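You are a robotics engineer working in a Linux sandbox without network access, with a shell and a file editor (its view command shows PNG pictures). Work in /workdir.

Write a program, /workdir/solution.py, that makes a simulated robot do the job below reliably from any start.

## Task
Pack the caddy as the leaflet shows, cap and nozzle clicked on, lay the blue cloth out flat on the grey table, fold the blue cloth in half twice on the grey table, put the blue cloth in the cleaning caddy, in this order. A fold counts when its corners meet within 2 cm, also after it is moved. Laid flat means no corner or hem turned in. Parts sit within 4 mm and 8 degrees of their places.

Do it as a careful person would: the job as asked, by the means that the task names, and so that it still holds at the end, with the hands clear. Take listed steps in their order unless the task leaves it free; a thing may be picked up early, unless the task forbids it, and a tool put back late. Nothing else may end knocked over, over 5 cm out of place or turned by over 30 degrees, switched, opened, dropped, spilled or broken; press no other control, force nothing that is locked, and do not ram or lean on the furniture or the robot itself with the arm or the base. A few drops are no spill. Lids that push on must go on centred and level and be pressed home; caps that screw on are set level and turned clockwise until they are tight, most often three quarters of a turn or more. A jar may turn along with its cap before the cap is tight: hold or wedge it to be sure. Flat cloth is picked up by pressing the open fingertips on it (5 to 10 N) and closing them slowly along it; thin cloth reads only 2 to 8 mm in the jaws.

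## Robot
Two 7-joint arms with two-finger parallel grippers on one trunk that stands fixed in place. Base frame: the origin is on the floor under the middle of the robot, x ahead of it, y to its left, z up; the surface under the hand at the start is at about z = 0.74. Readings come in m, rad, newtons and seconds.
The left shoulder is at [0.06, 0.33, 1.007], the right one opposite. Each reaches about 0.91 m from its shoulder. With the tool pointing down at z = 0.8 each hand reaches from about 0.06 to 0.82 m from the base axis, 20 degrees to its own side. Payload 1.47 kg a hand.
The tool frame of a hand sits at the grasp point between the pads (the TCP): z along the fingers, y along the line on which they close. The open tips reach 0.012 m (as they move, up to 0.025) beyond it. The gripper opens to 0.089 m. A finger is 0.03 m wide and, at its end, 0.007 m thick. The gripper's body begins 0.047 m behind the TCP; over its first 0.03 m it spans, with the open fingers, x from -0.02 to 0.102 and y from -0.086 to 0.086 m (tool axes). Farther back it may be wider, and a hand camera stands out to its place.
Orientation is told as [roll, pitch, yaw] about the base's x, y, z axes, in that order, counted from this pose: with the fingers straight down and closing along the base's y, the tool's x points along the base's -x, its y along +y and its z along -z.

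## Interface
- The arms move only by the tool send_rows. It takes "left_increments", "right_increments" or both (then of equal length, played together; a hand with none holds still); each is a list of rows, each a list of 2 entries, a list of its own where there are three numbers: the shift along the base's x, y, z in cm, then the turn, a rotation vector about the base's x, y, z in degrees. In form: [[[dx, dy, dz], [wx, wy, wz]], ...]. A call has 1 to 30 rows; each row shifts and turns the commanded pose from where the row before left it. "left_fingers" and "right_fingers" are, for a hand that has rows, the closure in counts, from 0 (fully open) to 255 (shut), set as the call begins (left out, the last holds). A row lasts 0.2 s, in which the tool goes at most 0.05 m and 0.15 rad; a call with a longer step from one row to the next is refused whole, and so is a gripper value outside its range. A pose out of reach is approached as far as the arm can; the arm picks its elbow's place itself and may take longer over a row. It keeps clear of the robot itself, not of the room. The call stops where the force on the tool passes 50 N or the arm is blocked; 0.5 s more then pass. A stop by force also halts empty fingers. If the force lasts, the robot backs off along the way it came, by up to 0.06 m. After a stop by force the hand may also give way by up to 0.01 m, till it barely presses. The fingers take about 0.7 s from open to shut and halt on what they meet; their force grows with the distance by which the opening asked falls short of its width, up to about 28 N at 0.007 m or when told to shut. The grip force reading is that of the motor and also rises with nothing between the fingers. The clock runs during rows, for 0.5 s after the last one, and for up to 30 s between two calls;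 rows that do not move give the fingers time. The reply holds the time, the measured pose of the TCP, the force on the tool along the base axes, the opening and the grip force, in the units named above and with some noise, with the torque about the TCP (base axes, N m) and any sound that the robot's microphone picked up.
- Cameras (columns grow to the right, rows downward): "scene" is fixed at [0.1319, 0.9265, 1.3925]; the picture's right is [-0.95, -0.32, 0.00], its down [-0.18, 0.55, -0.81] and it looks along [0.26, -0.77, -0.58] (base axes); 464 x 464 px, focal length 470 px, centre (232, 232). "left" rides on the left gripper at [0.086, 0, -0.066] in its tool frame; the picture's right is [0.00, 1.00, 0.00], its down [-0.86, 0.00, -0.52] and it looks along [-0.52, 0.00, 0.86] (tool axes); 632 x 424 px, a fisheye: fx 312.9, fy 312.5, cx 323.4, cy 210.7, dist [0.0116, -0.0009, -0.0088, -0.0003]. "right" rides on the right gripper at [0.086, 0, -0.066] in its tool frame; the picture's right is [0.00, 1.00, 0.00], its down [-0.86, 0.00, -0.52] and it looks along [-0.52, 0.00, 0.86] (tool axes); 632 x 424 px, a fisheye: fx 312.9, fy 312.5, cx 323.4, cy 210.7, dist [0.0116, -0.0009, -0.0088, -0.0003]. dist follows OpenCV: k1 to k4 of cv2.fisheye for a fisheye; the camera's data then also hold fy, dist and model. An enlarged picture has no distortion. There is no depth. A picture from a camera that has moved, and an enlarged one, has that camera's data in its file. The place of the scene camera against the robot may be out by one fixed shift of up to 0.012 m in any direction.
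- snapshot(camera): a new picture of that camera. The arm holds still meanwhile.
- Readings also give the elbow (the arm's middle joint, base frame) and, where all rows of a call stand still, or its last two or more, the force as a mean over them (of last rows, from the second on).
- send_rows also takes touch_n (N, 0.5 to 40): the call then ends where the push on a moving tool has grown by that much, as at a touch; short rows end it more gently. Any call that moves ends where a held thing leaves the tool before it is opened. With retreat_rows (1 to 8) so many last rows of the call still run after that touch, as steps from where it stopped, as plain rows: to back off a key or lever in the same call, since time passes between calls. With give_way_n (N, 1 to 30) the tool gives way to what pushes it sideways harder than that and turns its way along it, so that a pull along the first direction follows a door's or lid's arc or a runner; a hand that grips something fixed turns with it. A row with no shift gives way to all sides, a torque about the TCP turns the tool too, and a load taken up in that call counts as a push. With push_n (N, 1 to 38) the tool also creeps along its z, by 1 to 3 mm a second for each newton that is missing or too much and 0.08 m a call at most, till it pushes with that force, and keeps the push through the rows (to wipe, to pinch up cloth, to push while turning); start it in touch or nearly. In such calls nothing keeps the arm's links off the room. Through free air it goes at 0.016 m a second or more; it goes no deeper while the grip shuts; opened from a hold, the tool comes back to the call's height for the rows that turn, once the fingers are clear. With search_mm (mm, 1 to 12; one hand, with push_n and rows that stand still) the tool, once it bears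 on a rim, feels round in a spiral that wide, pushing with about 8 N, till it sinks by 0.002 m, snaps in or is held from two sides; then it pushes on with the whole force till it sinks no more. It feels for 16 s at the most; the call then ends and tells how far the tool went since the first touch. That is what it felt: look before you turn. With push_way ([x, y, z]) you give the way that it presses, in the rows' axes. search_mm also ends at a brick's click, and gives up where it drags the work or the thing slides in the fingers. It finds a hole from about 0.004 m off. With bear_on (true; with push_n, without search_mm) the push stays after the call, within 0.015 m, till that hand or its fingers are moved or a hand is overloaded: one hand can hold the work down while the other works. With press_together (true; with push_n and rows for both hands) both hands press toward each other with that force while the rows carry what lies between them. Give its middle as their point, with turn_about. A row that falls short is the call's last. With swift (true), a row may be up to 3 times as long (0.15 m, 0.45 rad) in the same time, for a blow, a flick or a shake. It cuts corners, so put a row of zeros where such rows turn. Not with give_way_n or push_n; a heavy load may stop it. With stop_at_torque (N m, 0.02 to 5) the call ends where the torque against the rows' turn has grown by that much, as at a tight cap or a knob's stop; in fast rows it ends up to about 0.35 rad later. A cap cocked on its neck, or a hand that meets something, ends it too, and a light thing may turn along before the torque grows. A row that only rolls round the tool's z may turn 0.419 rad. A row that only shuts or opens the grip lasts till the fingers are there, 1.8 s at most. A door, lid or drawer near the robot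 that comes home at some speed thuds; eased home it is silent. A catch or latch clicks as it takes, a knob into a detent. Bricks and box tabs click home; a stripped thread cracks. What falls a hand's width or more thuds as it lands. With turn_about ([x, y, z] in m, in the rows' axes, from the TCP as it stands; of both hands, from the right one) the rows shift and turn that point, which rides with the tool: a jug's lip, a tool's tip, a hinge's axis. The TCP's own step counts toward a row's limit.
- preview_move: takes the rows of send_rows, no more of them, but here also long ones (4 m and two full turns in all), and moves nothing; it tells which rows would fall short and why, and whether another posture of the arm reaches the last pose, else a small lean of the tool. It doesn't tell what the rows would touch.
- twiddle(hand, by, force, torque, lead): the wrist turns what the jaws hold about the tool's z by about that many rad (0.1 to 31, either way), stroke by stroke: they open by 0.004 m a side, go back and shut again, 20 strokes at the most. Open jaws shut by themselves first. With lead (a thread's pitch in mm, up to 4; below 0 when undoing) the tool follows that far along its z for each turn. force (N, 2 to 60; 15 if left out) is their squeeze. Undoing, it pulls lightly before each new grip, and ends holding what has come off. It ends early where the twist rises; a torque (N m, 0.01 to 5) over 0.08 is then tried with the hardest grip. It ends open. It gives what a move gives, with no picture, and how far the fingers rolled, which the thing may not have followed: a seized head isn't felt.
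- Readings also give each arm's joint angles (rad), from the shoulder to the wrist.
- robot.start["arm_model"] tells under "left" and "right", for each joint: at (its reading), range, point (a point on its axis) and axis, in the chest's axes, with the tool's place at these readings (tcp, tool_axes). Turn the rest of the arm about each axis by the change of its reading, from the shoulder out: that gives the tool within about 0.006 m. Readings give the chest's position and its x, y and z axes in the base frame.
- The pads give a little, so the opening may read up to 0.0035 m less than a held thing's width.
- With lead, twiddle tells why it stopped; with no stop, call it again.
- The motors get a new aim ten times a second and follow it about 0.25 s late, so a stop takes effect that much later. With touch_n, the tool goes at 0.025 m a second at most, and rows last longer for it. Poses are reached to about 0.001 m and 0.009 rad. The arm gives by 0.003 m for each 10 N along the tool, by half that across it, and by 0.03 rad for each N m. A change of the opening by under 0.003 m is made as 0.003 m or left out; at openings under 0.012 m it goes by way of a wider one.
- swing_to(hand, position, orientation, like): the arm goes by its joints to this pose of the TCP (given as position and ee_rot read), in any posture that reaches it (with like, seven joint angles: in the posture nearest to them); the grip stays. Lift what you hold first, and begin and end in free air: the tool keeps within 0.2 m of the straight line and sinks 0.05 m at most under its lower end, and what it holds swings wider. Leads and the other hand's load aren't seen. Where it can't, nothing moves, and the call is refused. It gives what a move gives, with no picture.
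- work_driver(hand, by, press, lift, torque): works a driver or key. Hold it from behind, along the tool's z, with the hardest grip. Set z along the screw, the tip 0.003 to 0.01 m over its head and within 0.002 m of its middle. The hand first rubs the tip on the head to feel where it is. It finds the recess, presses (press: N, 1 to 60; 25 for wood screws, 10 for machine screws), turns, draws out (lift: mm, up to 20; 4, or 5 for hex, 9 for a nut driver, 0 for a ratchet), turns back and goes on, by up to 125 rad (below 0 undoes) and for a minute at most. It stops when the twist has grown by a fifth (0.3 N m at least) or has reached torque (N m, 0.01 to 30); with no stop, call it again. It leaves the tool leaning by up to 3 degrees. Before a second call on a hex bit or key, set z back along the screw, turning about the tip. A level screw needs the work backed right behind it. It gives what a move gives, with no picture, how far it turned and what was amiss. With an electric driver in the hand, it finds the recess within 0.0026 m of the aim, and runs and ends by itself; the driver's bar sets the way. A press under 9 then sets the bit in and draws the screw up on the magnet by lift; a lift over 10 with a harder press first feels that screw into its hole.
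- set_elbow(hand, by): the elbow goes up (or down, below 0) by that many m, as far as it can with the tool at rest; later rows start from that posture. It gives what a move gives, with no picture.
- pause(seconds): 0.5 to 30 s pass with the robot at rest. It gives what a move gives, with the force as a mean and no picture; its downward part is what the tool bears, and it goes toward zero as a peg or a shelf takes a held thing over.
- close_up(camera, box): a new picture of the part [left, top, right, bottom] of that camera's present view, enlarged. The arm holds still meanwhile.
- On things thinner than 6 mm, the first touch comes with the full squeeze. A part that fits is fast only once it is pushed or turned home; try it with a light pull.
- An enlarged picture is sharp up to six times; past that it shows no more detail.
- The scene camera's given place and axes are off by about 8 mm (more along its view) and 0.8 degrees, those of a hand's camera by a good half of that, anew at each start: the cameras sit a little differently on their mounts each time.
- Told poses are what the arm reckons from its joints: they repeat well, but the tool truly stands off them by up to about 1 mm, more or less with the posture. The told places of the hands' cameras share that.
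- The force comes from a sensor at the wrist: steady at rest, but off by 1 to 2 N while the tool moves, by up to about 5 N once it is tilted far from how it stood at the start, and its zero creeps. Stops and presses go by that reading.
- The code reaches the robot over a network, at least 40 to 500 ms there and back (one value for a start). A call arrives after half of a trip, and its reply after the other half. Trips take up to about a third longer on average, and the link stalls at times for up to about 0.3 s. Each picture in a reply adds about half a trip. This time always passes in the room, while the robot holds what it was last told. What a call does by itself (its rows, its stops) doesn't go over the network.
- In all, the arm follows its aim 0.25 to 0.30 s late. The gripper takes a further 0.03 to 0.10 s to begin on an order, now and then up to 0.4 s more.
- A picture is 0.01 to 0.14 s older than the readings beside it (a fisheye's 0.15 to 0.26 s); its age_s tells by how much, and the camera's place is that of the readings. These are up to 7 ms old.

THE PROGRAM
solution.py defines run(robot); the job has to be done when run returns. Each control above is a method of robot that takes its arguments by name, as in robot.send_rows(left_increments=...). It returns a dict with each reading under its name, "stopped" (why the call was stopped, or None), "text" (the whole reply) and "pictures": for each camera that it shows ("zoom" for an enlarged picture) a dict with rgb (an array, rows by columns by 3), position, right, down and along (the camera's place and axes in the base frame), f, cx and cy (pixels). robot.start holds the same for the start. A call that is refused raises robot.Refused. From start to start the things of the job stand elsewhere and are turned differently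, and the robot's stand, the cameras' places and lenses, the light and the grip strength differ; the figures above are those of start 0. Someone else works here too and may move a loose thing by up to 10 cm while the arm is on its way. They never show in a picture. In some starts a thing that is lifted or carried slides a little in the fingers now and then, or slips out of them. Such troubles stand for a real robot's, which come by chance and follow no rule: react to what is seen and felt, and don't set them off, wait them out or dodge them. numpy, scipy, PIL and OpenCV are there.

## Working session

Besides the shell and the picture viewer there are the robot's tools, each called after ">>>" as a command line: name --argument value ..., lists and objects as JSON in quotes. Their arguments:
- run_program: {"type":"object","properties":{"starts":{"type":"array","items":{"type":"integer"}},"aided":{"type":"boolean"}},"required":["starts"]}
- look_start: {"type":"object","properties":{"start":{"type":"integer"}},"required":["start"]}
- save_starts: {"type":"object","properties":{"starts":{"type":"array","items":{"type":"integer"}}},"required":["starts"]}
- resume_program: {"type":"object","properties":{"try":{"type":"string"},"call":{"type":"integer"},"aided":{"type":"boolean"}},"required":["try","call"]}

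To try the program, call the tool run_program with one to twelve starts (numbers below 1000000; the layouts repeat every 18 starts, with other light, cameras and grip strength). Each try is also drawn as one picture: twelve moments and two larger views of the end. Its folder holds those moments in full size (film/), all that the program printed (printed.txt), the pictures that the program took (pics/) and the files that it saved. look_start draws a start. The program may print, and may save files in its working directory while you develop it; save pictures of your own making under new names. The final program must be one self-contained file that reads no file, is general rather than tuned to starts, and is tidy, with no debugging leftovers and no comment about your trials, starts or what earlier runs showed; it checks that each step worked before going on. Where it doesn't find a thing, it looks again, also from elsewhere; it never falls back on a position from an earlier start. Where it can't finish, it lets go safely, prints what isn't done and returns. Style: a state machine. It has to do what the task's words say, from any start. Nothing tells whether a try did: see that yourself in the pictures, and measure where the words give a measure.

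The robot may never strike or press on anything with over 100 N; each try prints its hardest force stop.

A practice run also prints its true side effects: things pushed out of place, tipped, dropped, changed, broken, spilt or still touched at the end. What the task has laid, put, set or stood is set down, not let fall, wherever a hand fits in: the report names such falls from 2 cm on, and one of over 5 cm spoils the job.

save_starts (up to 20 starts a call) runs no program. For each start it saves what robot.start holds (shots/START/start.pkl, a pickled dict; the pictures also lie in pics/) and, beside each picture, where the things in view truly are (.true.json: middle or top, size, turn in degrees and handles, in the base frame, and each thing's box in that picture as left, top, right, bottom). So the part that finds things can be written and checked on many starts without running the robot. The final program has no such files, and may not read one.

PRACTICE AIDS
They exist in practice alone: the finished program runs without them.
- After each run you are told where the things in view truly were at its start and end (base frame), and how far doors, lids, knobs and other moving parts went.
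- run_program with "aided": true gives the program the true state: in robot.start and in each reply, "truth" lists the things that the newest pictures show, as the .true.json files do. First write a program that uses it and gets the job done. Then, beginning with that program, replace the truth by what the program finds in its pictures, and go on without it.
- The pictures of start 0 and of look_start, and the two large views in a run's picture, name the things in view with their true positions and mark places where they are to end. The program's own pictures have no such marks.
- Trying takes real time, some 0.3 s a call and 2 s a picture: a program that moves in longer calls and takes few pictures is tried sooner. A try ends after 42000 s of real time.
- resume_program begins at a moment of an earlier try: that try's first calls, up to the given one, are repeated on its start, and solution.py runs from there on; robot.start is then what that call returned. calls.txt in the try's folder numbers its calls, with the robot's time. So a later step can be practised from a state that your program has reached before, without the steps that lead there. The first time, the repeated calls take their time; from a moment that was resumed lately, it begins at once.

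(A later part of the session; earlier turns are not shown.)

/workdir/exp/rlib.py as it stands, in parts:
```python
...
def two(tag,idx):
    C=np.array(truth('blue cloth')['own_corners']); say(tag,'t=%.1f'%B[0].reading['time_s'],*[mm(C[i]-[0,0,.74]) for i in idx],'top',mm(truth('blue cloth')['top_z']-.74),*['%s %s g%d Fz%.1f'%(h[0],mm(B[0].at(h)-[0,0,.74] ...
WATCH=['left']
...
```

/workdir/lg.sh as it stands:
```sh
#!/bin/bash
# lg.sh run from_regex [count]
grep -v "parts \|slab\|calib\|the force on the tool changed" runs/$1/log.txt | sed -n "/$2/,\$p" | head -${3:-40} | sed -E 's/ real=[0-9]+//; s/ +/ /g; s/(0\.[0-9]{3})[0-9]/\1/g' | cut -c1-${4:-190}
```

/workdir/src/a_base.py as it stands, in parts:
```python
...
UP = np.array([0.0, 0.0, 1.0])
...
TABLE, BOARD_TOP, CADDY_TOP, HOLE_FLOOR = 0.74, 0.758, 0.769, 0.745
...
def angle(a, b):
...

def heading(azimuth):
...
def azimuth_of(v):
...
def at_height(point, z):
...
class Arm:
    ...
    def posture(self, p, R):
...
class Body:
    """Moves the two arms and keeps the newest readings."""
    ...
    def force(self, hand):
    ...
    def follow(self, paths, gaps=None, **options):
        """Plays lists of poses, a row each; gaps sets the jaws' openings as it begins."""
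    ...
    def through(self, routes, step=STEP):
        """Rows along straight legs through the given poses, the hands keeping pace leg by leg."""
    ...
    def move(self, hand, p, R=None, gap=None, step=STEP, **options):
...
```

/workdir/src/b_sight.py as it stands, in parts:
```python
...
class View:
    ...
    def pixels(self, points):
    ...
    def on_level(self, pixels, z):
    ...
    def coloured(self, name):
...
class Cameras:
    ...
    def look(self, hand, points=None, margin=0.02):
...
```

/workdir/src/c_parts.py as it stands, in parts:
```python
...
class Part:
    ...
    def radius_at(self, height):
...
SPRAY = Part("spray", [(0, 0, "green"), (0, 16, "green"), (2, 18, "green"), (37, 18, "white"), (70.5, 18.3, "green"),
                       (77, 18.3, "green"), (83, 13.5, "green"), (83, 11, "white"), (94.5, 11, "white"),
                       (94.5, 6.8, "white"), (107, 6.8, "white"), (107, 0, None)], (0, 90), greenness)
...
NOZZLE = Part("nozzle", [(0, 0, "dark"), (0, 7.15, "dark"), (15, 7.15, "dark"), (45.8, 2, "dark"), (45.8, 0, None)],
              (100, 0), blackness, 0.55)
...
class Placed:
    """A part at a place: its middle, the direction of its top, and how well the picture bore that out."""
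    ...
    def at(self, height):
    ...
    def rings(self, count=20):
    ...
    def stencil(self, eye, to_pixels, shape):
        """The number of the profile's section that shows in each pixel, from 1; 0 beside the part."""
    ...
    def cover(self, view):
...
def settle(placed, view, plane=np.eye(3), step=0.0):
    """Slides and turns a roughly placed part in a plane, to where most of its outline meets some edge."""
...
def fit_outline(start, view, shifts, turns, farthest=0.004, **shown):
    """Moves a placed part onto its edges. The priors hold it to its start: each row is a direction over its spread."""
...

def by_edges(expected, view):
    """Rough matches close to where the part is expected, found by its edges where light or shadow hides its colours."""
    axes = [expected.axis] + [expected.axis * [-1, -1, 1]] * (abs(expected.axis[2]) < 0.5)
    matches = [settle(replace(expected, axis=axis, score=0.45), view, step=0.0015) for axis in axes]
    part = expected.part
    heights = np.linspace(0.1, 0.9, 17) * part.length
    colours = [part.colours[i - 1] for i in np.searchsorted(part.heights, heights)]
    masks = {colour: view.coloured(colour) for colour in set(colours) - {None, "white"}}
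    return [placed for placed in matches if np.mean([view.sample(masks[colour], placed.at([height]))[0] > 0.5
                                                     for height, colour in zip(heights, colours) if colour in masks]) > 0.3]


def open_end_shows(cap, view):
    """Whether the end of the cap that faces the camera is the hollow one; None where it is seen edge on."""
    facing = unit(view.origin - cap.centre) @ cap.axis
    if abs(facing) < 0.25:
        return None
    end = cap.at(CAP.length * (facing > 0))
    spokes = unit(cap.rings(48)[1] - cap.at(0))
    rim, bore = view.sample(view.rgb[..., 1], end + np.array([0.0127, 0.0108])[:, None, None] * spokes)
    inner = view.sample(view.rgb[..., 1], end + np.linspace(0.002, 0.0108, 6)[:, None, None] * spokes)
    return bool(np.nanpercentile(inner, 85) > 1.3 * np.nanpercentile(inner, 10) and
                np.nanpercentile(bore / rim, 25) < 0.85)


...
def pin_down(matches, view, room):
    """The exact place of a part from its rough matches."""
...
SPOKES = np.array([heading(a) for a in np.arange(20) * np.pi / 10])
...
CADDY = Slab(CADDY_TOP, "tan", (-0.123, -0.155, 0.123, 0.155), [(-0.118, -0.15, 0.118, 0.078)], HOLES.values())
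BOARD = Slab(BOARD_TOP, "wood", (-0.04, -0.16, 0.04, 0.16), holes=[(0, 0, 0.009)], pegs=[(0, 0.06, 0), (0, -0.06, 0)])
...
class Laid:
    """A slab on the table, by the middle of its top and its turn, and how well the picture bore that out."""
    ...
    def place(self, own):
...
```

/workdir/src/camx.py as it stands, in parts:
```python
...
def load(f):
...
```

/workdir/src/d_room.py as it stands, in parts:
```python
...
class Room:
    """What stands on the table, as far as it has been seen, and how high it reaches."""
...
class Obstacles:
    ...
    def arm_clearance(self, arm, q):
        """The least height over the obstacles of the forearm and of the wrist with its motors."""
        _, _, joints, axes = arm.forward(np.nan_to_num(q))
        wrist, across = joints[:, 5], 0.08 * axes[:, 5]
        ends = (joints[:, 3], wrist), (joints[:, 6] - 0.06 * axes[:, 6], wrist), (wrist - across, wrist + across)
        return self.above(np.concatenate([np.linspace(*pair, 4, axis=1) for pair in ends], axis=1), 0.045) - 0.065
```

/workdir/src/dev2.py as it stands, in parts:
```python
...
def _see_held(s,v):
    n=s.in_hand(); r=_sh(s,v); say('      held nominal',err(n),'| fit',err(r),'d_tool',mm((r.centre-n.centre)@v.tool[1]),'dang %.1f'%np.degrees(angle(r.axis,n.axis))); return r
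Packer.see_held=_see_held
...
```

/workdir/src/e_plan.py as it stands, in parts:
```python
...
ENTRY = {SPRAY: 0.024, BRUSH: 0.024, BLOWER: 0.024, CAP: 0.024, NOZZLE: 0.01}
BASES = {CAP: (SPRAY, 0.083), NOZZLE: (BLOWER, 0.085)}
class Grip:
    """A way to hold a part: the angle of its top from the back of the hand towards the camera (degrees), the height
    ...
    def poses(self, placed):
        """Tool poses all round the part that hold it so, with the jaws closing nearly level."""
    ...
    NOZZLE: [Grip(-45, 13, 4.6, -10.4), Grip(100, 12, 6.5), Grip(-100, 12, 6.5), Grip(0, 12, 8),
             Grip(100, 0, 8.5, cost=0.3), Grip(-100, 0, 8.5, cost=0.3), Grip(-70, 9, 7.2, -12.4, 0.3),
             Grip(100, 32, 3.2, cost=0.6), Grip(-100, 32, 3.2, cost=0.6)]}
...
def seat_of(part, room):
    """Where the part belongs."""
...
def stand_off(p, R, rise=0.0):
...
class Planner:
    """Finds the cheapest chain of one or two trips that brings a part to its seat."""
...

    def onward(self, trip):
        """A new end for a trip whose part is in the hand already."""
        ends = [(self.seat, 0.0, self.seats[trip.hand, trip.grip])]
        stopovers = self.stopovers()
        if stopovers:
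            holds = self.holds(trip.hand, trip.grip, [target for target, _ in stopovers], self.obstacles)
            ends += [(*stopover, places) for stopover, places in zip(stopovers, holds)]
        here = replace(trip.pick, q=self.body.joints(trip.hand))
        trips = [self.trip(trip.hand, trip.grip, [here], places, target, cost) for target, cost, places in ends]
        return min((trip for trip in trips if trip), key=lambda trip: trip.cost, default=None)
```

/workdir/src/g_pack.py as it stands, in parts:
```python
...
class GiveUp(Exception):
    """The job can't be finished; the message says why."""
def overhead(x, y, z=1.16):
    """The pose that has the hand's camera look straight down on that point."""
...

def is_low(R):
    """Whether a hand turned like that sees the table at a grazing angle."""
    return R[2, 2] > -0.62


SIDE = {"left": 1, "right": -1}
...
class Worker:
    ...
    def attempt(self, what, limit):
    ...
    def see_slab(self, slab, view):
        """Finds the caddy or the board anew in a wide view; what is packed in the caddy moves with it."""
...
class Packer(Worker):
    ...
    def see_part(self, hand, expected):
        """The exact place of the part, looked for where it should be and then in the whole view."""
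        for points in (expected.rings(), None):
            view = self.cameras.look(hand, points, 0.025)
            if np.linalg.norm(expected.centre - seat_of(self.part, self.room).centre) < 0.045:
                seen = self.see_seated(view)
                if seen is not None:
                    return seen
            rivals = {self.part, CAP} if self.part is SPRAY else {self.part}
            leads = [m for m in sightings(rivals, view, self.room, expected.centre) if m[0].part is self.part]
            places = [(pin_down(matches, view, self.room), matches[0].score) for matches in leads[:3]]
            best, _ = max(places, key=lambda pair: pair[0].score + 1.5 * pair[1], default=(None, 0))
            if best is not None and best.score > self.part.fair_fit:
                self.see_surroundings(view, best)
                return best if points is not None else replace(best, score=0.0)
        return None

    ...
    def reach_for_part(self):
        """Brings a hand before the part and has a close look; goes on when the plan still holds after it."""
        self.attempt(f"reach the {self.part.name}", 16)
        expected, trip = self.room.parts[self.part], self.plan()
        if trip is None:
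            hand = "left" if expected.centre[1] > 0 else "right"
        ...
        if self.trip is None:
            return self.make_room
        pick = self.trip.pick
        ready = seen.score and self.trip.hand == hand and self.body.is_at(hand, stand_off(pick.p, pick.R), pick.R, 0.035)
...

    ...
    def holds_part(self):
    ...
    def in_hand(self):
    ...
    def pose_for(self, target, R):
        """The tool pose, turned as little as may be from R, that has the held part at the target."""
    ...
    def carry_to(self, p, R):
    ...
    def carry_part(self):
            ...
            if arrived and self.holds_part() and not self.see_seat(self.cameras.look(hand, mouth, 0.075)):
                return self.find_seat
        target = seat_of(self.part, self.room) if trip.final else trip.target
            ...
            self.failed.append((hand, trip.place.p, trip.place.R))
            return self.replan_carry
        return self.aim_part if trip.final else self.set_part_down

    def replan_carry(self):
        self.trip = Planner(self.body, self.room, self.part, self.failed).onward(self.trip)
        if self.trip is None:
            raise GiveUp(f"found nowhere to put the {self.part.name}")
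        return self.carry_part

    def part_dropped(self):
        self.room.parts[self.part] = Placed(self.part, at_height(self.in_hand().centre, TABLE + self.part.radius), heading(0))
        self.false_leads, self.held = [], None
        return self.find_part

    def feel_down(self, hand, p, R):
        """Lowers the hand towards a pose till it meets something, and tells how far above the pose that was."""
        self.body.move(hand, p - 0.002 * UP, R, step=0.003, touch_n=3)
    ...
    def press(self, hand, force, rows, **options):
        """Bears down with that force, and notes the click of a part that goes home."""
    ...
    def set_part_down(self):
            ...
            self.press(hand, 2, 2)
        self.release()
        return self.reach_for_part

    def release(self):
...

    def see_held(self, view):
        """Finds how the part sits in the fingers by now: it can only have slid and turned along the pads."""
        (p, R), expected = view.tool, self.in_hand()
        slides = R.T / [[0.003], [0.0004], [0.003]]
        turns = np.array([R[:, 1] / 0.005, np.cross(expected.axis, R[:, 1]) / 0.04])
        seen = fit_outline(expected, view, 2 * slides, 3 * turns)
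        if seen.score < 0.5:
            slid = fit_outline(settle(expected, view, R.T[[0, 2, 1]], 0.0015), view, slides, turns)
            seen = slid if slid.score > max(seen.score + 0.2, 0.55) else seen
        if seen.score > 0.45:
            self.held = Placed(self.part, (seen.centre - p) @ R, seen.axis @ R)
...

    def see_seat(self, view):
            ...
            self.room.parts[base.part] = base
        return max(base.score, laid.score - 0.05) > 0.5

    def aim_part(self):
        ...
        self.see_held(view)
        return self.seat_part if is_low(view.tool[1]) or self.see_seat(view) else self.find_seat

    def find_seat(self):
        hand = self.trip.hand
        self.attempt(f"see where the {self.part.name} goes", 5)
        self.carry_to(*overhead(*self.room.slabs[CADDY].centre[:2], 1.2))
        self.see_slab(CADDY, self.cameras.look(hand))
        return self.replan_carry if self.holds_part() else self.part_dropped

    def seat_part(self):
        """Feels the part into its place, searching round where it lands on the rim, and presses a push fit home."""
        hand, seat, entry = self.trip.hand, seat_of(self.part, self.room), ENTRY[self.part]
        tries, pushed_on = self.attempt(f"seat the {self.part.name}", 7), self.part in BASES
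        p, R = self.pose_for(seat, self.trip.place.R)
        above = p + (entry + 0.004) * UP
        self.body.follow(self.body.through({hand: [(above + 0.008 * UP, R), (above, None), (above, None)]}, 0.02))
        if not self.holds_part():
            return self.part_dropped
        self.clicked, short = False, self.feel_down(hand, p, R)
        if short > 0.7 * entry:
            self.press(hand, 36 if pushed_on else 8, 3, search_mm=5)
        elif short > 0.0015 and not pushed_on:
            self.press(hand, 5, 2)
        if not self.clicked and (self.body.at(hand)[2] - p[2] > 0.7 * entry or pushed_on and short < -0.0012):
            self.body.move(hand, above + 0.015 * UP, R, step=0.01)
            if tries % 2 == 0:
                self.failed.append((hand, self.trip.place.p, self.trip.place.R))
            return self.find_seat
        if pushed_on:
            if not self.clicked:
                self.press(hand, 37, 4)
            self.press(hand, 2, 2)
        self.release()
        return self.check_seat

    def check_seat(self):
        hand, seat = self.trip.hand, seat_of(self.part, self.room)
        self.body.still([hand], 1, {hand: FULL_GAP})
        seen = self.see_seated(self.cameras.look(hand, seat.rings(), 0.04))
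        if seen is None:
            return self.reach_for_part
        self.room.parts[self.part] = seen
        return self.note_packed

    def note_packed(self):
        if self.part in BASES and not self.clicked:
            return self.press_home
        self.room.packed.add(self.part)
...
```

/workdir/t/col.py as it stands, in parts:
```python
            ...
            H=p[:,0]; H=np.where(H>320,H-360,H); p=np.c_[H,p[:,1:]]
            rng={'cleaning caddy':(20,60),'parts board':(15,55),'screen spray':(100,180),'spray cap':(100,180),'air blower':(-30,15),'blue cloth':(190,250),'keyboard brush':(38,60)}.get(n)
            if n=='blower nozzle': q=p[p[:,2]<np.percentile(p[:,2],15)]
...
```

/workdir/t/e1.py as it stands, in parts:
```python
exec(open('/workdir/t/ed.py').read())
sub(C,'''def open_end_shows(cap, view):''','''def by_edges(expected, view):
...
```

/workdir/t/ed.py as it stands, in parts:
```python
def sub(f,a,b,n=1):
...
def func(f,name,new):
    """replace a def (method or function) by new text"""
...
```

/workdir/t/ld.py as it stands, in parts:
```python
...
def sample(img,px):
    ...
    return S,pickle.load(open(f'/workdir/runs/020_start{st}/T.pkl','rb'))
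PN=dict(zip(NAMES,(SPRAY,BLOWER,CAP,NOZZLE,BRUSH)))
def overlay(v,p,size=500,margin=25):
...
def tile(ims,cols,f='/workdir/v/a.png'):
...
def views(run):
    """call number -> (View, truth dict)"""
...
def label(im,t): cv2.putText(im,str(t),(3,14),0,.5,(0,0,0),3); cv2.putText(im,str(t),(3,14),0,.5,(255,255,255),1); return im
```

```bash
cd /workdir; sed -i 's/axis=1), 0.045) - 0.065/axis=1), 0.045) - 0.055/' src/d_room.py; cat > t/pl3.py <<'E'
exec(open('/workdir/t/ld.py').read())
SH=np.array([[.06,.33,1],[.06,-.33,1]])
class Rb: start=pickle.load(open('/workdir/shots/0/start.pkl','rb'))
st,part=5,NOZZLE
room=Room(SH); L,room.cloth,P=pickle.load(open(f'/workdir/t/room{st}.pkl','rb')); room.slabs={s:Laid(s,*l) for s,l in zip((CADDY,BOARD),L)}; room.parts={PN[n]:Placed(PN[n],*v) for n,v in P.items()}
b=Body(Rb); a=b.arms['left']; placed=room.parts[part]
for g in (Grip(-45, 13, 4.6, -10.4),Grip(-58, 11, 5.8, -11.4),Grip(-70, 9, 7.2, -12.4),Grip(-85, 10, 7.5, -6),Grip(100,12,6.5),Grip(130,4,8,-10),Grip(145,6,6,-10)):
    p,R=g.poses(placed)
    for i in range(len(p)):
        if abs(R[i,2,1])<.1: print(round(np.degrees(g.slant)),a.posture(p[i],R[i]).round(2),a.posture(stand_off(p[i],R[i]),R[i]).round(2))
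E
python3 t/pl3.py; python3 t/pl.py 5 10 | cut -c1-250
```

```text
-45 [-0.61  0.12 -0.    2.82  0.55  1.13 -3.01] [-0.74  0.07 -0.    2.68  0.41  1.31 -2.95]
-58 [-0.48 -0.17  0.    3.    0.58  0.98 -2.88] [-0.63 -0.28  0.    2.88  0.41  1.22 -2.82]
-70 [-0.29 -0.47 -0.    3.16  0.56  0.87 -2.65] [-0.48 -0.65 -0.    3.04  0.38  1.18 -2.61]
-85 [nan nan nan nan nan nan nan] [nan nan nan nan nan nan nan]
100 [nan nan nan nan nan nan nan] [nan nan nan nan nan nan nan]
130 [nan nan nan nan nan nan nan] [ 1.08 -0.75  0.    3.1  -0.41  1.19  2.54]
145 [ 1.09 -0.17  0.    3.03 -0.66  0.99  2.9 ] [ 1.28 -0.28  0.    2.91 -0.46  1.23  2.83]
layout 5
  spray t89 || l g70 1.15: j2.0 az95 ln-19 c0.07 > j1.8 az59 ln70 c0.72 0.9s
  brush t0 || l g38 0.54: j2.3 az59 ln37 c0.13 > j1.5 az45 ln38 c0.13 0.2s
  blower t82 || l g65 1.23: j2.1 az274 ln-17 c0.06 > j1.7 az75 ln65 c0.65 0.9s
  cap t0 || r g35 0.95: j1.1 az300 ln35 c0.12 > j2.8 az285 ln35 c0.12 0.2s
  nozzle t100 || l g-45 2.71: j2.8 az70 ln55 c2.07 TIGHT > j1.6 az240 ln-45 c0.16 0.6s
layout 10
  spray t89 || l g-90 2.27: j3.0 az162 ln0 c0.65 > j1.1 az150 ln0 c0.00 @0.46,-0.22 || l g70 0.69: j1.6 az330 ln-20 c0.07 > j1.4 az75 ln70 c0.38 0.9s
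  brush t0 || l g50 0.66: j1.9 az75 ln49 c0.17 > j1.0 az75 ln49 c0.17 0.2s
  blower t82 || r g65 1.01: j1.2 az71 ln-17 c0.09 > j1.7 az75 ln65 c0.37 1.2s
  cap t179 || l g-110 2.56: j1.8 az90 ln69 c0.83 > j1.6 az150 ln-20 c0.07 @0.30,-0.15 || l g90 0.72: j2.0 az330 ln0 c0.00 > j1.6 az90 ln90 c0.47 1.7s
  nozzle t100 NO PLAN 0.5s
```

```bash
cd /workdir; grep -h "held nominal" runs/023_*/log.txt | sed -E 's/\[[^]]*\] t[0-9.]+//g; s/ +/ /g; s/held nominal//; s/s1.00//' | sort | cut -c1-150 | awk '{print}' | head -80; ./lg.sh 023_start17 "AIM_PART keyb\|AIM_PART brush" 14 200
```

```text
  blower  ERR[ 0. 0.3 -0.4] T0 | fit blower s0.13 ERR[ 0.1 0.1 -1.2] T0 d_tool [0.1 0. 0.9] dang 0.1
  blower  ERR[ 0. 1.3 -2.4] T1 | fit blower s0.28 ERR[-0.3 0.3 -2.3] T1 d_tool [ 0.5 -0. 1. ] dang 0.0
  blower  ERR[ 0.1 -1.2 3.5] T1 | fit blower s0.15 ERR[ 0.1 -1. 3.5] T1 d_tool [-0.1 -0. -0.2] dang 0.0
  blower  ERR[ 0.7 1.2 -0.1] T0 | fit blower s0.30 ERR[ 0.3 0.6 -0.9] T0 d_tool [0. 0. 1.] dang 0.0
  blower  ERR[-0.2 0.3 0.2] T1 | fit blower s0.21 ERR[-0.3 -1.3 -0.5] T1 d_tool [0.1 0. 1.7] dang 0.1
  blower  ERR[-0.4 -0.2 -0.3] T0 | fit blower s0.04 ERR[-0.8 -0.2 -0.1] T0 d_tool [-0.4 0. -0.2] dang 0.0
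  blower  ERR[-0.4 -0.4 0.9] T1 | fit blower s0.21 ERR[-0.2 0.3 1. ] T1 d_tool [0.6 0. 0.4] dang 0.0
  blower  ERR[-0.4 -1.1 -0.6] T0 | fit blower s0.12 ERR[ 0. -0.3 -0.7] T0 d_tool [-0.9 -0. 0.2] dang 0.2
  blower  ERR[-0.7 1. -1.6] T0 | fit blower s0.25 ERR[-0.9 0.1 -2.1] T0 d_tool [-0.1 -0. 1. ] dang 0.1
  blower  ERR[0.5 0.4 0.3] T1 | fit blower s0.21 ERR[ 0.8 -0.5 -0.2] T1 d_tool [-0.1 0. 1.1] dang 0.1
  blower  ERR[0.8 0.2 2.5] T1 | fit blower s0.33 ERR[-0.6 -2.2 2.5] T1 d_tool [ 1.2 -0. 2.5] dang 0.1
  brush  ERR[ 0. -1.1 -0.1] T1 | fit brush s0.44 ERR[ 0.1 -1. 0.1] T1 d_tool [-0. 0. -0.3] dang 0.1
  brush  ERR[ 0.1 -0.9 0.1] T0 | fit brush s0.00 ERR[ 0.1 -0.9 0.1] T0 d_tool [0. 0. 0.] dang 0.0
  brush  ERR[ 0.2 0.3 -0.1] T0 | fit brush s0.00 ERR[ 0.2 0.3 -0.1] T0 d_tool [0. 0. 0.] dang 0.0
  brush  ERR[ 0.6 -0.3 0.2] T0 | fit brush s0.50 ERR[0.7 0.1 0.6] T0 d_tool [-0.1 0. -0.6] dang 0.2
  brush  ERR[ 0.6 -0.4 1.6] T0 | fit brush s0.76 ERR[ 0. -1.2 1.6] T0 d_tool [0.8 0.1 0.7] dang 0.1
  brush  ERR[-0.3 -0.5 -0.5] T0 | fit brush s0.44 ERR[-0.3 -1. -0.2] T0 d_tool [ 0.6 -0. 0.1] dang 0.3
  brush  ERR[-0.3 1. 0.1] T0 | fit brush s0.00 ERR[-0.3 1. 0.1] T0 d_tool [0. 0. 0.] dang 0.0
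  brush  ERR[-0.8 1.4 6.9] T0 | fit brush s0.00 ERR[-0.8 1.4 6.9] T0 d_tool [0. 0. 0.] dang 0.0
  brush  ERR[0.1 0.8 0. ] T0 | fit brush s0.62 ERR[ -0. 0.3 -11.1] T0 d_tool [-6.5 -0.1 9.1] dang 6.1
  brush  ERR[0.2 0.3 0.1] T0 | fit brush s0.53 ERR[ 0. -0.1 -0.1] T0 d_tool [0.1 0. 0.4] dang 0.1
  brush  ERR[1.1 1.3 2.1] T0 | fit brush s0.78 ERR[1.1 1.5 2.3] T0 d_tool [ 0.3 -0. -0.1] dang 0.1
  cap  ERR[ 0.3 -0.6 0.6] T0 | fit cap s0.64 ERR[ 0.5 -0.7 0.7] T0 d_tool [ 0.2 -0.1 0. ] dang 0.2
  cap  ERR[ 0.3 0.5 -2.9] T1 | fit cap s1.00 ERR[ 0.1 0.5 -1.5] T1 d_tool [-0.2 0.1 -1.4] dang 0.0
  cap  ERR[ 0.6 -0.1 0.9] T0 | fit cap s0.57 ERR[ 0.9 -0.1 0.1] T0 d_tool [-0.2 0. 0.8] dang 0.0
  cap  ERR[ 1. -0.4 0.6] T0 | fit cap s0.30 ERR[1. 0.9 0. ] T0 d_tool [-0.9 0. -1.1] dang 0.0
  cap  ERR[-0. -0.6 -0.4] T1 | fit cap s0.90 ERR[ 0.4 -0.7 -1.2] T1 d_tool [0.4 0.1 0.8] dang 0.0
  cap  ERR[-0.3 -0.3 0.1] T1 | fit cap s0.39 ERR[-0.3 -0.3 0.8] T1 d_tool [0.7 0. 0. ] dang 0.0
  cap  ERR[-0.3 -0.8 1.2] T0 | fit cap s0.19 ERR[0.6 0.1 0.7] T0 d_tool [-0.8 0. -1.1] dang 0.0
  cap  ERR[-0.4 0.2 -0.1] T0 | fit cap s0.64 ERR[-0.4 -0.8 -0.9] T0 d_tool [-0.5 -0. 1.1] dang 0.2
  cap  ERR[-0.6 -3. 5.2] T2 | fit cap s0.70 ERR[-0.4 3.5 -4.6] T2 d_tool [-9.8 0.1 6.5] dang 9.6
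  cap  ERR[0.2 0.1 0.5] T0 | fit cap s0.57 ERR[ 0.2 -0. -0.5] T0 d_tool [-0.5 -0. 0.8] dang 0.3
  nozzle  ERR[ 0.2 -0.6 -1.8] T0 | fit nozzle s0.26 ERR[-0.2 -1.5 -1.1] T0 d_tool [ 0.8 -0.1 1. ] dang 0.1
  nozzle  ERR[ 0.4 -0.3 -0.6] T1 | fit nozzle s0.49 ERR[ 0.4 -0.3 -1. ] T1 d_tool [-0.3 0. -0.1] dang 0.0
  nozzle  ERR[ 0.8 -0.4 0.8] T0 | fit nozzle s0.53 ERR[ 0.8 -0.3 0.8] T0 d_tool [-0.1 -0. 0.1] dang 0.0
  nozzle  ERR[-0.3 0.1 -0.9] T1 | fit nozzle s0.33 ERR[-0.3 -0.9 -0.1] T1 d_tool [0.7 0. 1.1] dang 0.1
  nozzle  ERR[-0.4 0.6 -1.5] T1 | fit nozzle s0.57 ERR[-1. -0.1 -0.7] T1 d_tool [ 0.7 -0. 0.9] dang 0.1
  nozzle  ERR[-0.6 0.1 1.2] T2 | fit nozzle s0.28 ERR[-0.3 -0.3 0.5] T2 d_tool [-0.7 0. -0.6] dang 0.0
  nozzle  ERR[0.1 1.7 2.4] T1 | fit nozzle s0.34 ERR[-0.2 0.7 1.6] T1 d_tool [-0.7 0. -1.1] dang 0.1
  nozzle  ERR[0.4 0.3 0.1] T1 | fit nozzle s0.42 ERR[-0.1 -0.2 -0.6] T1 d_tool [-0.6 -0. -0.8] dang 0.0
  nozzle  ERR[0.4 1.1 1.9] T0 | fit nozzle s0.54 ERR[0.3 0.2 0.9] T0 d_tool [-0.8 0.1 -1.1] dang 0.1
  nozzle  ERR[1. 0.5 1.3] T0 | fit nozzle s0.54 ERR[0.8 0.4 1. ] T0 d_tool [-0.3 -0. -0.3] dang 0.0
  nozzle  ERR[1.3 2.1 2.2] T1 | fit nozzle s0.32 ERR[1.2 1.7 1.8] T1 d_tool [-0.3 -0. -0.4] dang 0.0
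  spray  ERR[ 0.1 -0. 0.1] T0 | fit spray s0.37 ERR[-0.1 -0.4 -0. ] T0 d_tool [ 0. -0. 0.4] dang 0.2
  spray  ERR[ 0.1 0.6 -1.4] T0 | fit spray s0.61 ERR[ 0.1 0.3 -1.5] T0 d_tool [ 0. -0.1 0.3] dang 0.0
  spray  ERR[ 0.7 -0.9 0. ] T0 | fit spray s0.61 ERR[ 0.2 -0.2 -0.7] T0 d_tool [-0.9 0. 0.7] dang 0.3
  spray  ERR[ 2. 2.6 -0.9] T0 | fit spray s0.58 ERR[ 1.7 2.5 -0.5] T0 d_tool [-0.3 -0.1 -0.4] dang 0.0
  spray  ERR[-0. 0.9 0.7] T0 | fit spray s0.90 ERR[-0.3 0.4 -0.4] T0 d_tool [-0.3 -0. 1.2] dang 0.0
  spray  ERR[-0.1 0.3 -0.6] T0 | fit spray s0.62 ERR[-0.3 -0.3 -0.6] T0 d_tool [0.2 0. 0.5] dang 0.1
  spray  ERR[-0.2 -0.1 0.5] T0 | fit spray s0.47 ERR[ 0.3 -0.2 0.2] T0 d_tool [ 0.5 -0.1 0.4] dang 0.0
  spray  ERR[-0.2 0.1 -2.4] T0 | fit spray s0.56 ERR[-0. -0.6 -2.2] T0 d_tool [ 0.4 -0. 0.7] dang 0.0
  spray  ERR[0.3 0.3 0.5] T0 | fit spray s0.50 ERR[ 0.8 0.7 -0.4] T0 d_tool [-1. -0. -0.3] dang 0.1
  spray  ERR[0.6 0.4 5.9] T0 | fit spray s0.33 ERR[1. 0.6 5.7] T0 d_tool [-0.4 -0. -0.4] dang 0.1
  spray  ERR[0.7 0.5 0.5] T1 | fit spray s0.60 ERR[ 0.9 0.4 -0.3] T1 d_tool [0.3 0. 0.8] dang 0.0
#36 t=91.6 AIM_PART brush | r [ 0.327 -0.430 0.905] gap 16.8
 held nominal brush s1.00 [ 0.325 -0.438 0.897 ] t0.3 ERR[0.1 0.8 0. ] T0 | fit brush s0.62 [ 0.325 -0.438 0.885] t6.3 ERR[ -0. 0.3 -11.1] T0 d_tool [-6.5 -0.1 9.1] dang 6.1
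 seat True caddy s0.99 hole ERR[-0.4 1.3 -0.1]
#37 t=91.6 SEAT_PART brush | r [ 0.327 -0.430 0.905] gap 16.8
 down 13.3 F [-0.2 0. 0.3]
 press 5 {} z 0.835 F [-1.9 -0.1 6.1] gap 16.8 False [0.316, -0.479, 0.826]
#42 t=101.2 CHECK_SEAT brush | r [ 0.326 -0.437 0.898] gap 35.6
#44 t=102.6 REACH_FOR_PART brush | r [ 0.326 -0.437 0.898] gap 88.8
 plan right g38/54 0.32: az240 ln37 c0.14 o36 > az240 ln38 c0.13 o36 FINAL
 see None
#47 t=106.2 FIND_PART brush | r [ 0.341 -0.435 0.874] gap 88.8
#53 t=126.3 REACH_FOR_PART brush | r [ 0.539 -0.149 1.0596] gap 88.8
 plan right g72/60 1.68: az315 ln-15 c0.19 o36 > az225 ln72 c0.67 o36 FINAL
 see brush s0.59 [ 0.534 -0.389 0.755] t88.0 ERR[ 2.6 -1.4 0.4] T88
```

```bash
cd /workdir; cat > t/e2.py <<'E'
exec(open('/workdir/t/ed.py').read())
sub(E,"Grip(-70, 9, 7.2, -12.4, 0.3),","Grip(-60, 11, 5.9, -11.6, 0.2),")
sub(E,'''    def onward(self, trip):
        """A new end for a trip whose part is in the hand already."""
        ends = [(self.seat, 0.0, self.seats[trip.hand, trip.grip])]
''','''    def onward(self, trip, to_seat):
        """A new end for a trip whose part is in the hand already."""
        ends = [(self.seat, 0.0 if to_seat else 9.0, self.seats[trip.hand, trip.grip])]
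''')
func(G,'is_low','''
def is_low(R):
    """Whether a hand turned like that sees what is before it at a grazing angle."""
    return R[2, 2] > -0.62 or R[2, 0] < -0.3
''')
sub(G,'''            places = [(pin_down(matches, view, self.room), matches[0].score) for matches in leads[:3]]
''','''            leads = leads[:3] + [by_edges(expected, view)] * (points is not None)
            places = [(pin_down(matches, view, self.room), matches[0].score) for matches in leads if matches]
''')
sub(G,'''            return self.make_room
        pick =''','''            return self.make_room if seen.score else self.reach_for_part
        pick =''')
func(G,'see_held','''
    def see_held(self, view):
        """Finds how the part sits in the fingers by now: it can only have slid and turned along the pads."""
        (p, R), expected = view.tool, self.in_hand()
        turns = np.array([R[:, 1] / 0.002, np.cross(expected.axis, R[:, 1]) / 0.015])
        seen = fit_outline(expected, view, R.T / [[0.0015], [0.0002], [0.0015]], turns)
        if seen.score > 0.45:
            self.held = Placed(self.part, (seen.centre - p) @ R, seen.axis @ R)
        return seen
''')
sub(G,"        return max(base.score, laid.score - 0.05) > 0.5\n",'''        own = view.sample(view.coloured(base.part.colours[4]), base.rings()[4:7] * 0.7 + 0.3 * base.at(0.075))
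        return base.score > 0.5 or laid.score > 0.55 and np.mean(own > 0.5) > 0.3
''')
func(G,'replan_carry','''
    def replan_carry(self):
        """Finds another end for the trip; a part that won't go in is put down, to be taken afresh."""
        to_seat = self.attempts[f"seat the {self.part.name}"] % 3 != 2 and self.base_is_packed()
        trip = Planner(self.body, self.room, self.part, self.failed).onward(self.trip, to_seat)
        if trip is None:
            raise GiveUp(f"found nowhere to put the {self.part.name}")
        self.trip = trip
        return self.carry_part

    def base_is_packed(self):
        return self.part not in BASES or BASES[self.part][0] in self.room.packed
''')
sub(G,'''        self.release()
        return self.reach_for_part
''','''        self.release()
        return self.reach_for_part if self.base_is_packed() else self.next_part
''')
func(G,'find_seat','''
    def find_seat(self):
        """Looks for the caddy from high up; a bottle that has left it is no longer counted as packed."""
        hand = self.trip.hand
        self.attempt(f"see where the {self.part.name} goes", 6)
        self.carry_to(*overhead(*self.room.slabs[CADDY].centre[:2], 1.2))
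        view = self.cameras.look(hand)
        if self.see_slab(CADDY, view) and self.part in BASES and not shows_shoulder(self.room.parts[BASES[self.part][0]], view):
            self.room.packed.discard(BASES[self.part][0])
        return self.replan_carry if self.holds_part() else self.part_dropped
''')
sub(G,'''        own = view.sample(view.coloured(base.part.colours[4]), base.rings()[4:7] * 0.7 + 0.3 * base.at(0.075))
        return base.score > 0.5 or laid.score > 0.55 and np.mean(own > 0.5) > 0.3
''','''        return base.score > 0.5 or laid.score > 0.55 and shows_shoulder(base, view)
''')
sub(C,'''def open_end_shows(cap, view):''','''def shows_shoulder(bottle, view):
    """Whether the picture has the bottle's colour where its shoulder should be."""
    ring = bottle.at(0.076) + 0.85 * bottle.part.radius_at(0.076) * SPOKES
    return np.mean(view.sample(view.coloured(bottle.part.colours[0]), ring) > 0.5) > 0.25


def open_end_shows(cap, view):''')
func(G,'seat_part','''
    def seat_part(self):
        """Feels the part into its place, searching round where it lands on the rim, and presses a push fit home."""
        hand, seat, entry = self.trip.hand, seat_of(self.part, self.room), ENTRY[self.part]
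        tries, pushed_on = self.attempt(f"seat the {self.part.name}", 7), self.part in BASES
        p, R = self.pose_for(seat, self.trip.place.R)
        above = p + (entry + 0.004) * UP
        self.body.follow(self.body.through({hand: [(above + 0.008 * UP, R), (above, None), (above, None)]}, 0.02))
        if not self.holds_part():
            return self.part_dropped

        def on_rim():
            return not self.clicked and self.body.at(hand)[2] - p[2] > 0.7 * entry

        self.clicked = False
        met = self.feel_down(hand, p, R) > -0.0012 or not pushed_on
        if met and self.part is NOZZLE:
            self.push_home(hand)
        if met and on_rim():
            self.press(hand, 36 if pushed_on else 8, 3, search_mm=5)
        if met and pushed_on:
            self.push_home(hand)
        elif met and self.body.at(hand)[2] - p[2] > 0.0015:
            self.press(hand, 5, 2)
        if not met or on_rim():
            self.body.move(hand, above + 0.015 * UP, R, step=0.01)
            self.failed += [(hand, self.trip.place.p, self.trip.place.R)] * (tries > 1)
            return self.find_seat
        self.release()
        return self.check_seat

    def push_home(self, hand):
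        """Pushes hard unless the part has clicked already, and takes the load off again."""
        if not self.clicked:
            self.press(hand, 37, 6)
        if self.body.force(hand)[2] > 5:
            self.press(hand, 2, 2)
''')
E
python3 t/e2.py; sed -i 's/PN=dict(zip(NAMES/PN=dict(zip(NAMES/' t/ld.py; cat > t/q6.py <<'E'
exec(open('/workdir/t/ld.py').read())
SH=np.array([[.06,.33,1],[.06,-.33,1]])
rng=np.random.default_rng(0)
for run,n,part,name,az in(('023_start14',26,SPRAY,'screen spray',None),('023_start12',130,NOZZLE,'blower nozzle',162),('023_start5',92,NOZZLE,'blower nozzle',71),('023_start13',93,NOZZLE,'blower nozzle',None)):
    V=views(run); v,T=V[n]; room=Room(SH); t=T[name]; c=np.array(t['centre']); b=T.get('parts board')
    if b: room.slabs[BOARD]=Laid(BOARD,at_height(b['centre'],BOARD_TOP),np.radians(b['yaw']))
    for a in ([az] if az else [t['yaw']+90,t['yaw']-90] if part is SPRAY else [41]):
      for k in range(3):
        tilt=np.radians(t['tilt']); e=Placed(part,c+rng.normal(0,.005,3)*[1,1,0],np.cos(tilt)*UP+np.sin(tilt)*heading(np.radians(a+rng.normal(0,6)+180*(k==2))))
        t0=time.time(); m=by_edges(e,v); p=pin_down(m,v,room) if m else None
        print(run,np.round(1000*(e.centre-c)),len(m),p and ('%.2f'%p.score,np.round(1000*(p.centre-c),1),round(np.degrees(azimuth_of(p.axis)))),'%.1fs'%(time.time()-t0))
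E
python3 t/q6.py
```

```text
Traceback (most recent call last):
  File "/workdir/t/q6.py", line 10, in <module>
    t0=time.time(); m=by_edges(e,v); p=pin_down(m,v,room) if m else None
                      ~~~~~~~~^^^^^
  File "/workdir/src/c_parts.py", line 263, in by_edges
    axes = [expected.axis] + [expected.axis * [-1, -1, 1]] * (abs(expected.axis[2]) < 0.5)
                             ~~~~~~~~~~~~~~~~~~~~~~~~~~~~~~^~~~~~~~~~~~~~~~~~~~~~~~~~~~~~~
TypeError: can't multiply sequence by non-int of type 'numpy.bool'
```

```bash
cd /workdir; python3 - <<'E'
exec(open('/workdir/t/ed.py').read())
sub(C,"axes = [expected.axis] + [expected.axis * [-1, -1, 1]] * (abs(expected.axis[2]) < 0.5)","axes = (expected.axis, expected.axis * [-1, -1, 1]) if abs(expected.axis[2]) < 0.5 else (expected.axis,)")
E
python3 t/q6.py
```

```text
023_start14 [ 1. -1.  0.] 0 None 0.1s
023_start14 [-3.  2.  0.] 0 None 0.1s
023_start14 [-4. -6.  0.] 0 None 0.1s
023_start14 [-12.  -1.   0.] 0 None 0.1s
023_start14 [-3. -2.  0.] 0 None 0.1s
023_start14 [-1.  7.  0.] 1 ('0.58', array([2.3, 0.5, 0. ]), -150) 0.1s
023_start12 [5. 0. 0.] 2 ('0.86', array([-0.9, -2.1, -0. ]), 162) 0.3s
023_start12 [-2.  1.  0.] 2 ('0.93', array([-1.1, -2. , -0. ]), 162) 0.3s
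023_start12 [-1.  3.  0.] 2 ('0.86', array([-0.9, -2.1, -0. ]), 162) 0.3s
023_start5 [-3. -1.  0.] 1 ('0.89', array([-0.3,  1.4,  0. ]), 71) 0.2s
023_start5 [-6.  8.  0.] 1 ('0.89', array([-0.3,  1.4,  0. ]), 71) 0.2s
023_start5 [ 1. -2.  0.] 2 ('0.89', array([-0.3,  1.4,  0. ]), 71) 0.2s
023_start13 [9. 7. 0.] 2 ('0.88', array([ 0.9,  0.8, -0. ]), 41) 0.2s
023_start13 [-0.  3.  0.] 2 ('0.88', array([ 0.9,  0.8, -0. ]), 41) 0.3s
023_start13 [2. 3. 0.] 2 ('0.88', array([ 0.9,  0.8, -0. ]), 41) 0.3s
```

```bash
cd /workdir; python3 - <<'E'
exec(open('/workdir/t/ed.py').read())
func(C,'by_edges','''
def by_edges(expected, view):
    """Rough matches close to where the part is expected, found by its edges where light or shadow blurs its colours."""
    colour = expected.part.colours[2]
    own = np.array([False] + [section == colour for section in expected.part.colours])
    axes = (expected.axis, expected.axis * [-1, -1, 1]) if abs(expected.axis[2]) < 0.5 else (expected.axis,)
    matches = [settle(replace(expected, axis=axis, score=0.45), view, step=0.0015) for axis in axes]
    covers = [own[placed.stencil(view.origin, view.pixels, view.rgb.shape[:2])] for placed in matches]
    return [placed for placed, cover in zip(matches, covers) if view.coloured(colour)[cover].sum() > 0.35 * cover.sum()]
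''')
E
python3 t/q6.py | head -9
```

```text
023_start14 [ 1. -1.  0.] 2 ('0.57', array([2.3, 0.5, 0. ]), -150) 0.3s
023_start14 [-3.  2.  0.] 2 ('0.57', array([2.3, 0.5, 0. ]), -150) 0.2s
023_start14 [-4. -6.  0.] 2 ('0.56', array([2.3, 0.5, 0. ]), -150) 0.2s
023_start14 [-12.  -1.   0.] 1 ('0.57', array([2.3, 0.5, 0. ]), -150) 0.2s
023_start14 [-3. -2.  0.] 2 ('0.57', array([2.3, 0.5, 0. ]), -150) 0.2s
023_start14 [-1.  7.  0.] 2 ('0.58', array([2.3, 0.5, 0. ]), -150) 0.2s
023_start12 [5. 0. 0.] 2 ('0.86', array([-0.9, -2.1, -0. ]), 162) 0.4s
023_start12 [-2.  1.  0.] 2 ('0.93', array([-1.1, -2. , -0. ]), 162) 0.4s
023_start12 [-1.  3.  0.] 2 ('0.86', array([-0.9, -2.1, -0. ]), 162) 0.3s
```

```bash
cd /workdir; cat > t/q8.py <<'E'
exec(open('/workdir/t/ld.py').read())
def ortho(v,z=.76,x0=.15,x1=.75,y0=-.33,y1=.33,c=.0015):
    g=np.dstack([*np.meshgrid(np.arange(x1,x0,-c),np.arange(y1,y0,-c),indexing='ij')]); g=np.dstack([g,np.full(g.shape[:2],z)])
    return np.uint8(np.clip(np.nan_to_num(v.sample(v.rgb,g))*130,0,255))[:,:,::-1].copy(),lambda p:(int((y1-p[1])/c),int((x1-p[0])/c))
ims=[]
for run in ('023_start1','023_start4','023_start8','023_start13','023_start14','023_start10'):
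    V=views(run); ns=sorted(V); best=min((n for n in ns if V[n][0].rgb.shape[0]!=V[n][0].rgb.shape[1] and V[n][0].origin[2]>1.1),key=lambda n:np.linalg.norm(V[n][0].origin[:2]-[.43,0]))
    v,T=V[best]; im,f=ortho(v); t=T['blue cloth']; print(run,v.origin,t)
    for i,c in enumerate(t['own_corners']): q=v.on_level(v.pixels(c),.76); cv2.circle(im,f(q),3,(0,0,255),1); cv2.putText(im,str(i),f(q),0,.5,(0,0,255))
    ims.append(label(im,run))
tile(ims,3)
E
python3 t/q8.py
```

```text
023_start1 [0.5797 0.2007 1.1569] {'name': 'blue cloth', 'centre': [0.441, 0.025, 0.761], 'corners': [[0.37, 0.106, 0.747], [0.403, -0.119, 0.741], [0.491, -0.11, 0.741], [0.537, 0.071, 0.742]], 'top_z': 0.817, 'own_corners': [[0.445, 0.136, 0.741], [0.406, 0.023, 0.741], [0.403, -0.119, 0.741], [0.537, 0.071, 0.742]], 'lies_open': 0.24}
023_start4 [0.3393 0.0002 1.1657] {'name': 'blue cloth', 'centre': [0.414, 0.033, 0.764], 'corners': [[0.359, 0.123, 0.779], [0.396, -0.118, 0.762], [0.496, -0.063, 0.771], [0.446, 0.133, 0.741]], 'top_z': 0.813, 'own_corners': [[0.446, 0.133, 0.741], [0.374, 0.061, 0.741], [0.396, -0.118, 0.762], [0.517, 0.079, 0.742]], 'lies_open': 0.24}
023_start8 [0.5782 0.2    1.1655] {'name': 'blue cloth', 'centre': [0.444, -0.012, 0.759], 'corners': [[0.369, -0.109, 0.741], [0.477, -0.15, 0.765], [0.568, 0.027, 0.746], [0.395, 0.089, 0.741]], 'top_z': 0.812, 'own_corners': [[0.477, 0.078, 0.741], [0.372, 0.005, 0.741], [0.369, -0.109, 0.741], [0.568, 0.027, 0.746]], 'lies_open': 0.28}
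023_start13 [ 0.578  -0.1561  1.1685] {'name': 'blue cloth', 'centre': [0.392, -0.056, 0.763], 'corners': [[0.324, 0.032, 0.741], [0.352, -0.171, 0.741], [0.439, -0.185, 0.741], [0.481, 0.006, 0.741]], 'top_z': 0.818, 'own_corners': [[0.403, 0.055, 0.741], [0.338, -0.037, 0.741], [0.352, -0.171, 0.741], [0.481, 0.006, 0.741]], 'lies_open': 0.23}
023_start14 [ 0.3385 -0.0022  1.1607] {'name': 'blue cloth', 'centre': [0.391, 0.142, 0.757], 'corners': [[0.301, 0.052, 0.741], [0.442, 0.015, 0.749], [0.519, 0.174, 0.744], [0.332, 0.238, 0.754]], 'top_z': 0.804, 'own_corners': [[0.431, 0.231, 0.741], [0.339, 0.173, 0.741], [0.301, 0.052, 0.741], [0.519, 0.174, 0.744]], 'lies_open': 0.29}
023_start10 [0.5786 0.1961 1.1554] {'name': 'blue cloth', 'centre': [0.441, 0.042, 0.761], 'corners': [[0.377, -0.086, 0.741], [0.533, -0.032, 0.744], [0.474, 0.15, 0.741], [0.392, 0.139, 0.741]], 'top_z': 0.818, 'own_corners': [[0.474, 0.15, 0.741], [0.4, 0.071, 0.741], [0.377, -0.086, 0.741], [0.559, 0.046, 0.745]], 'lies_open': 0.24}
```

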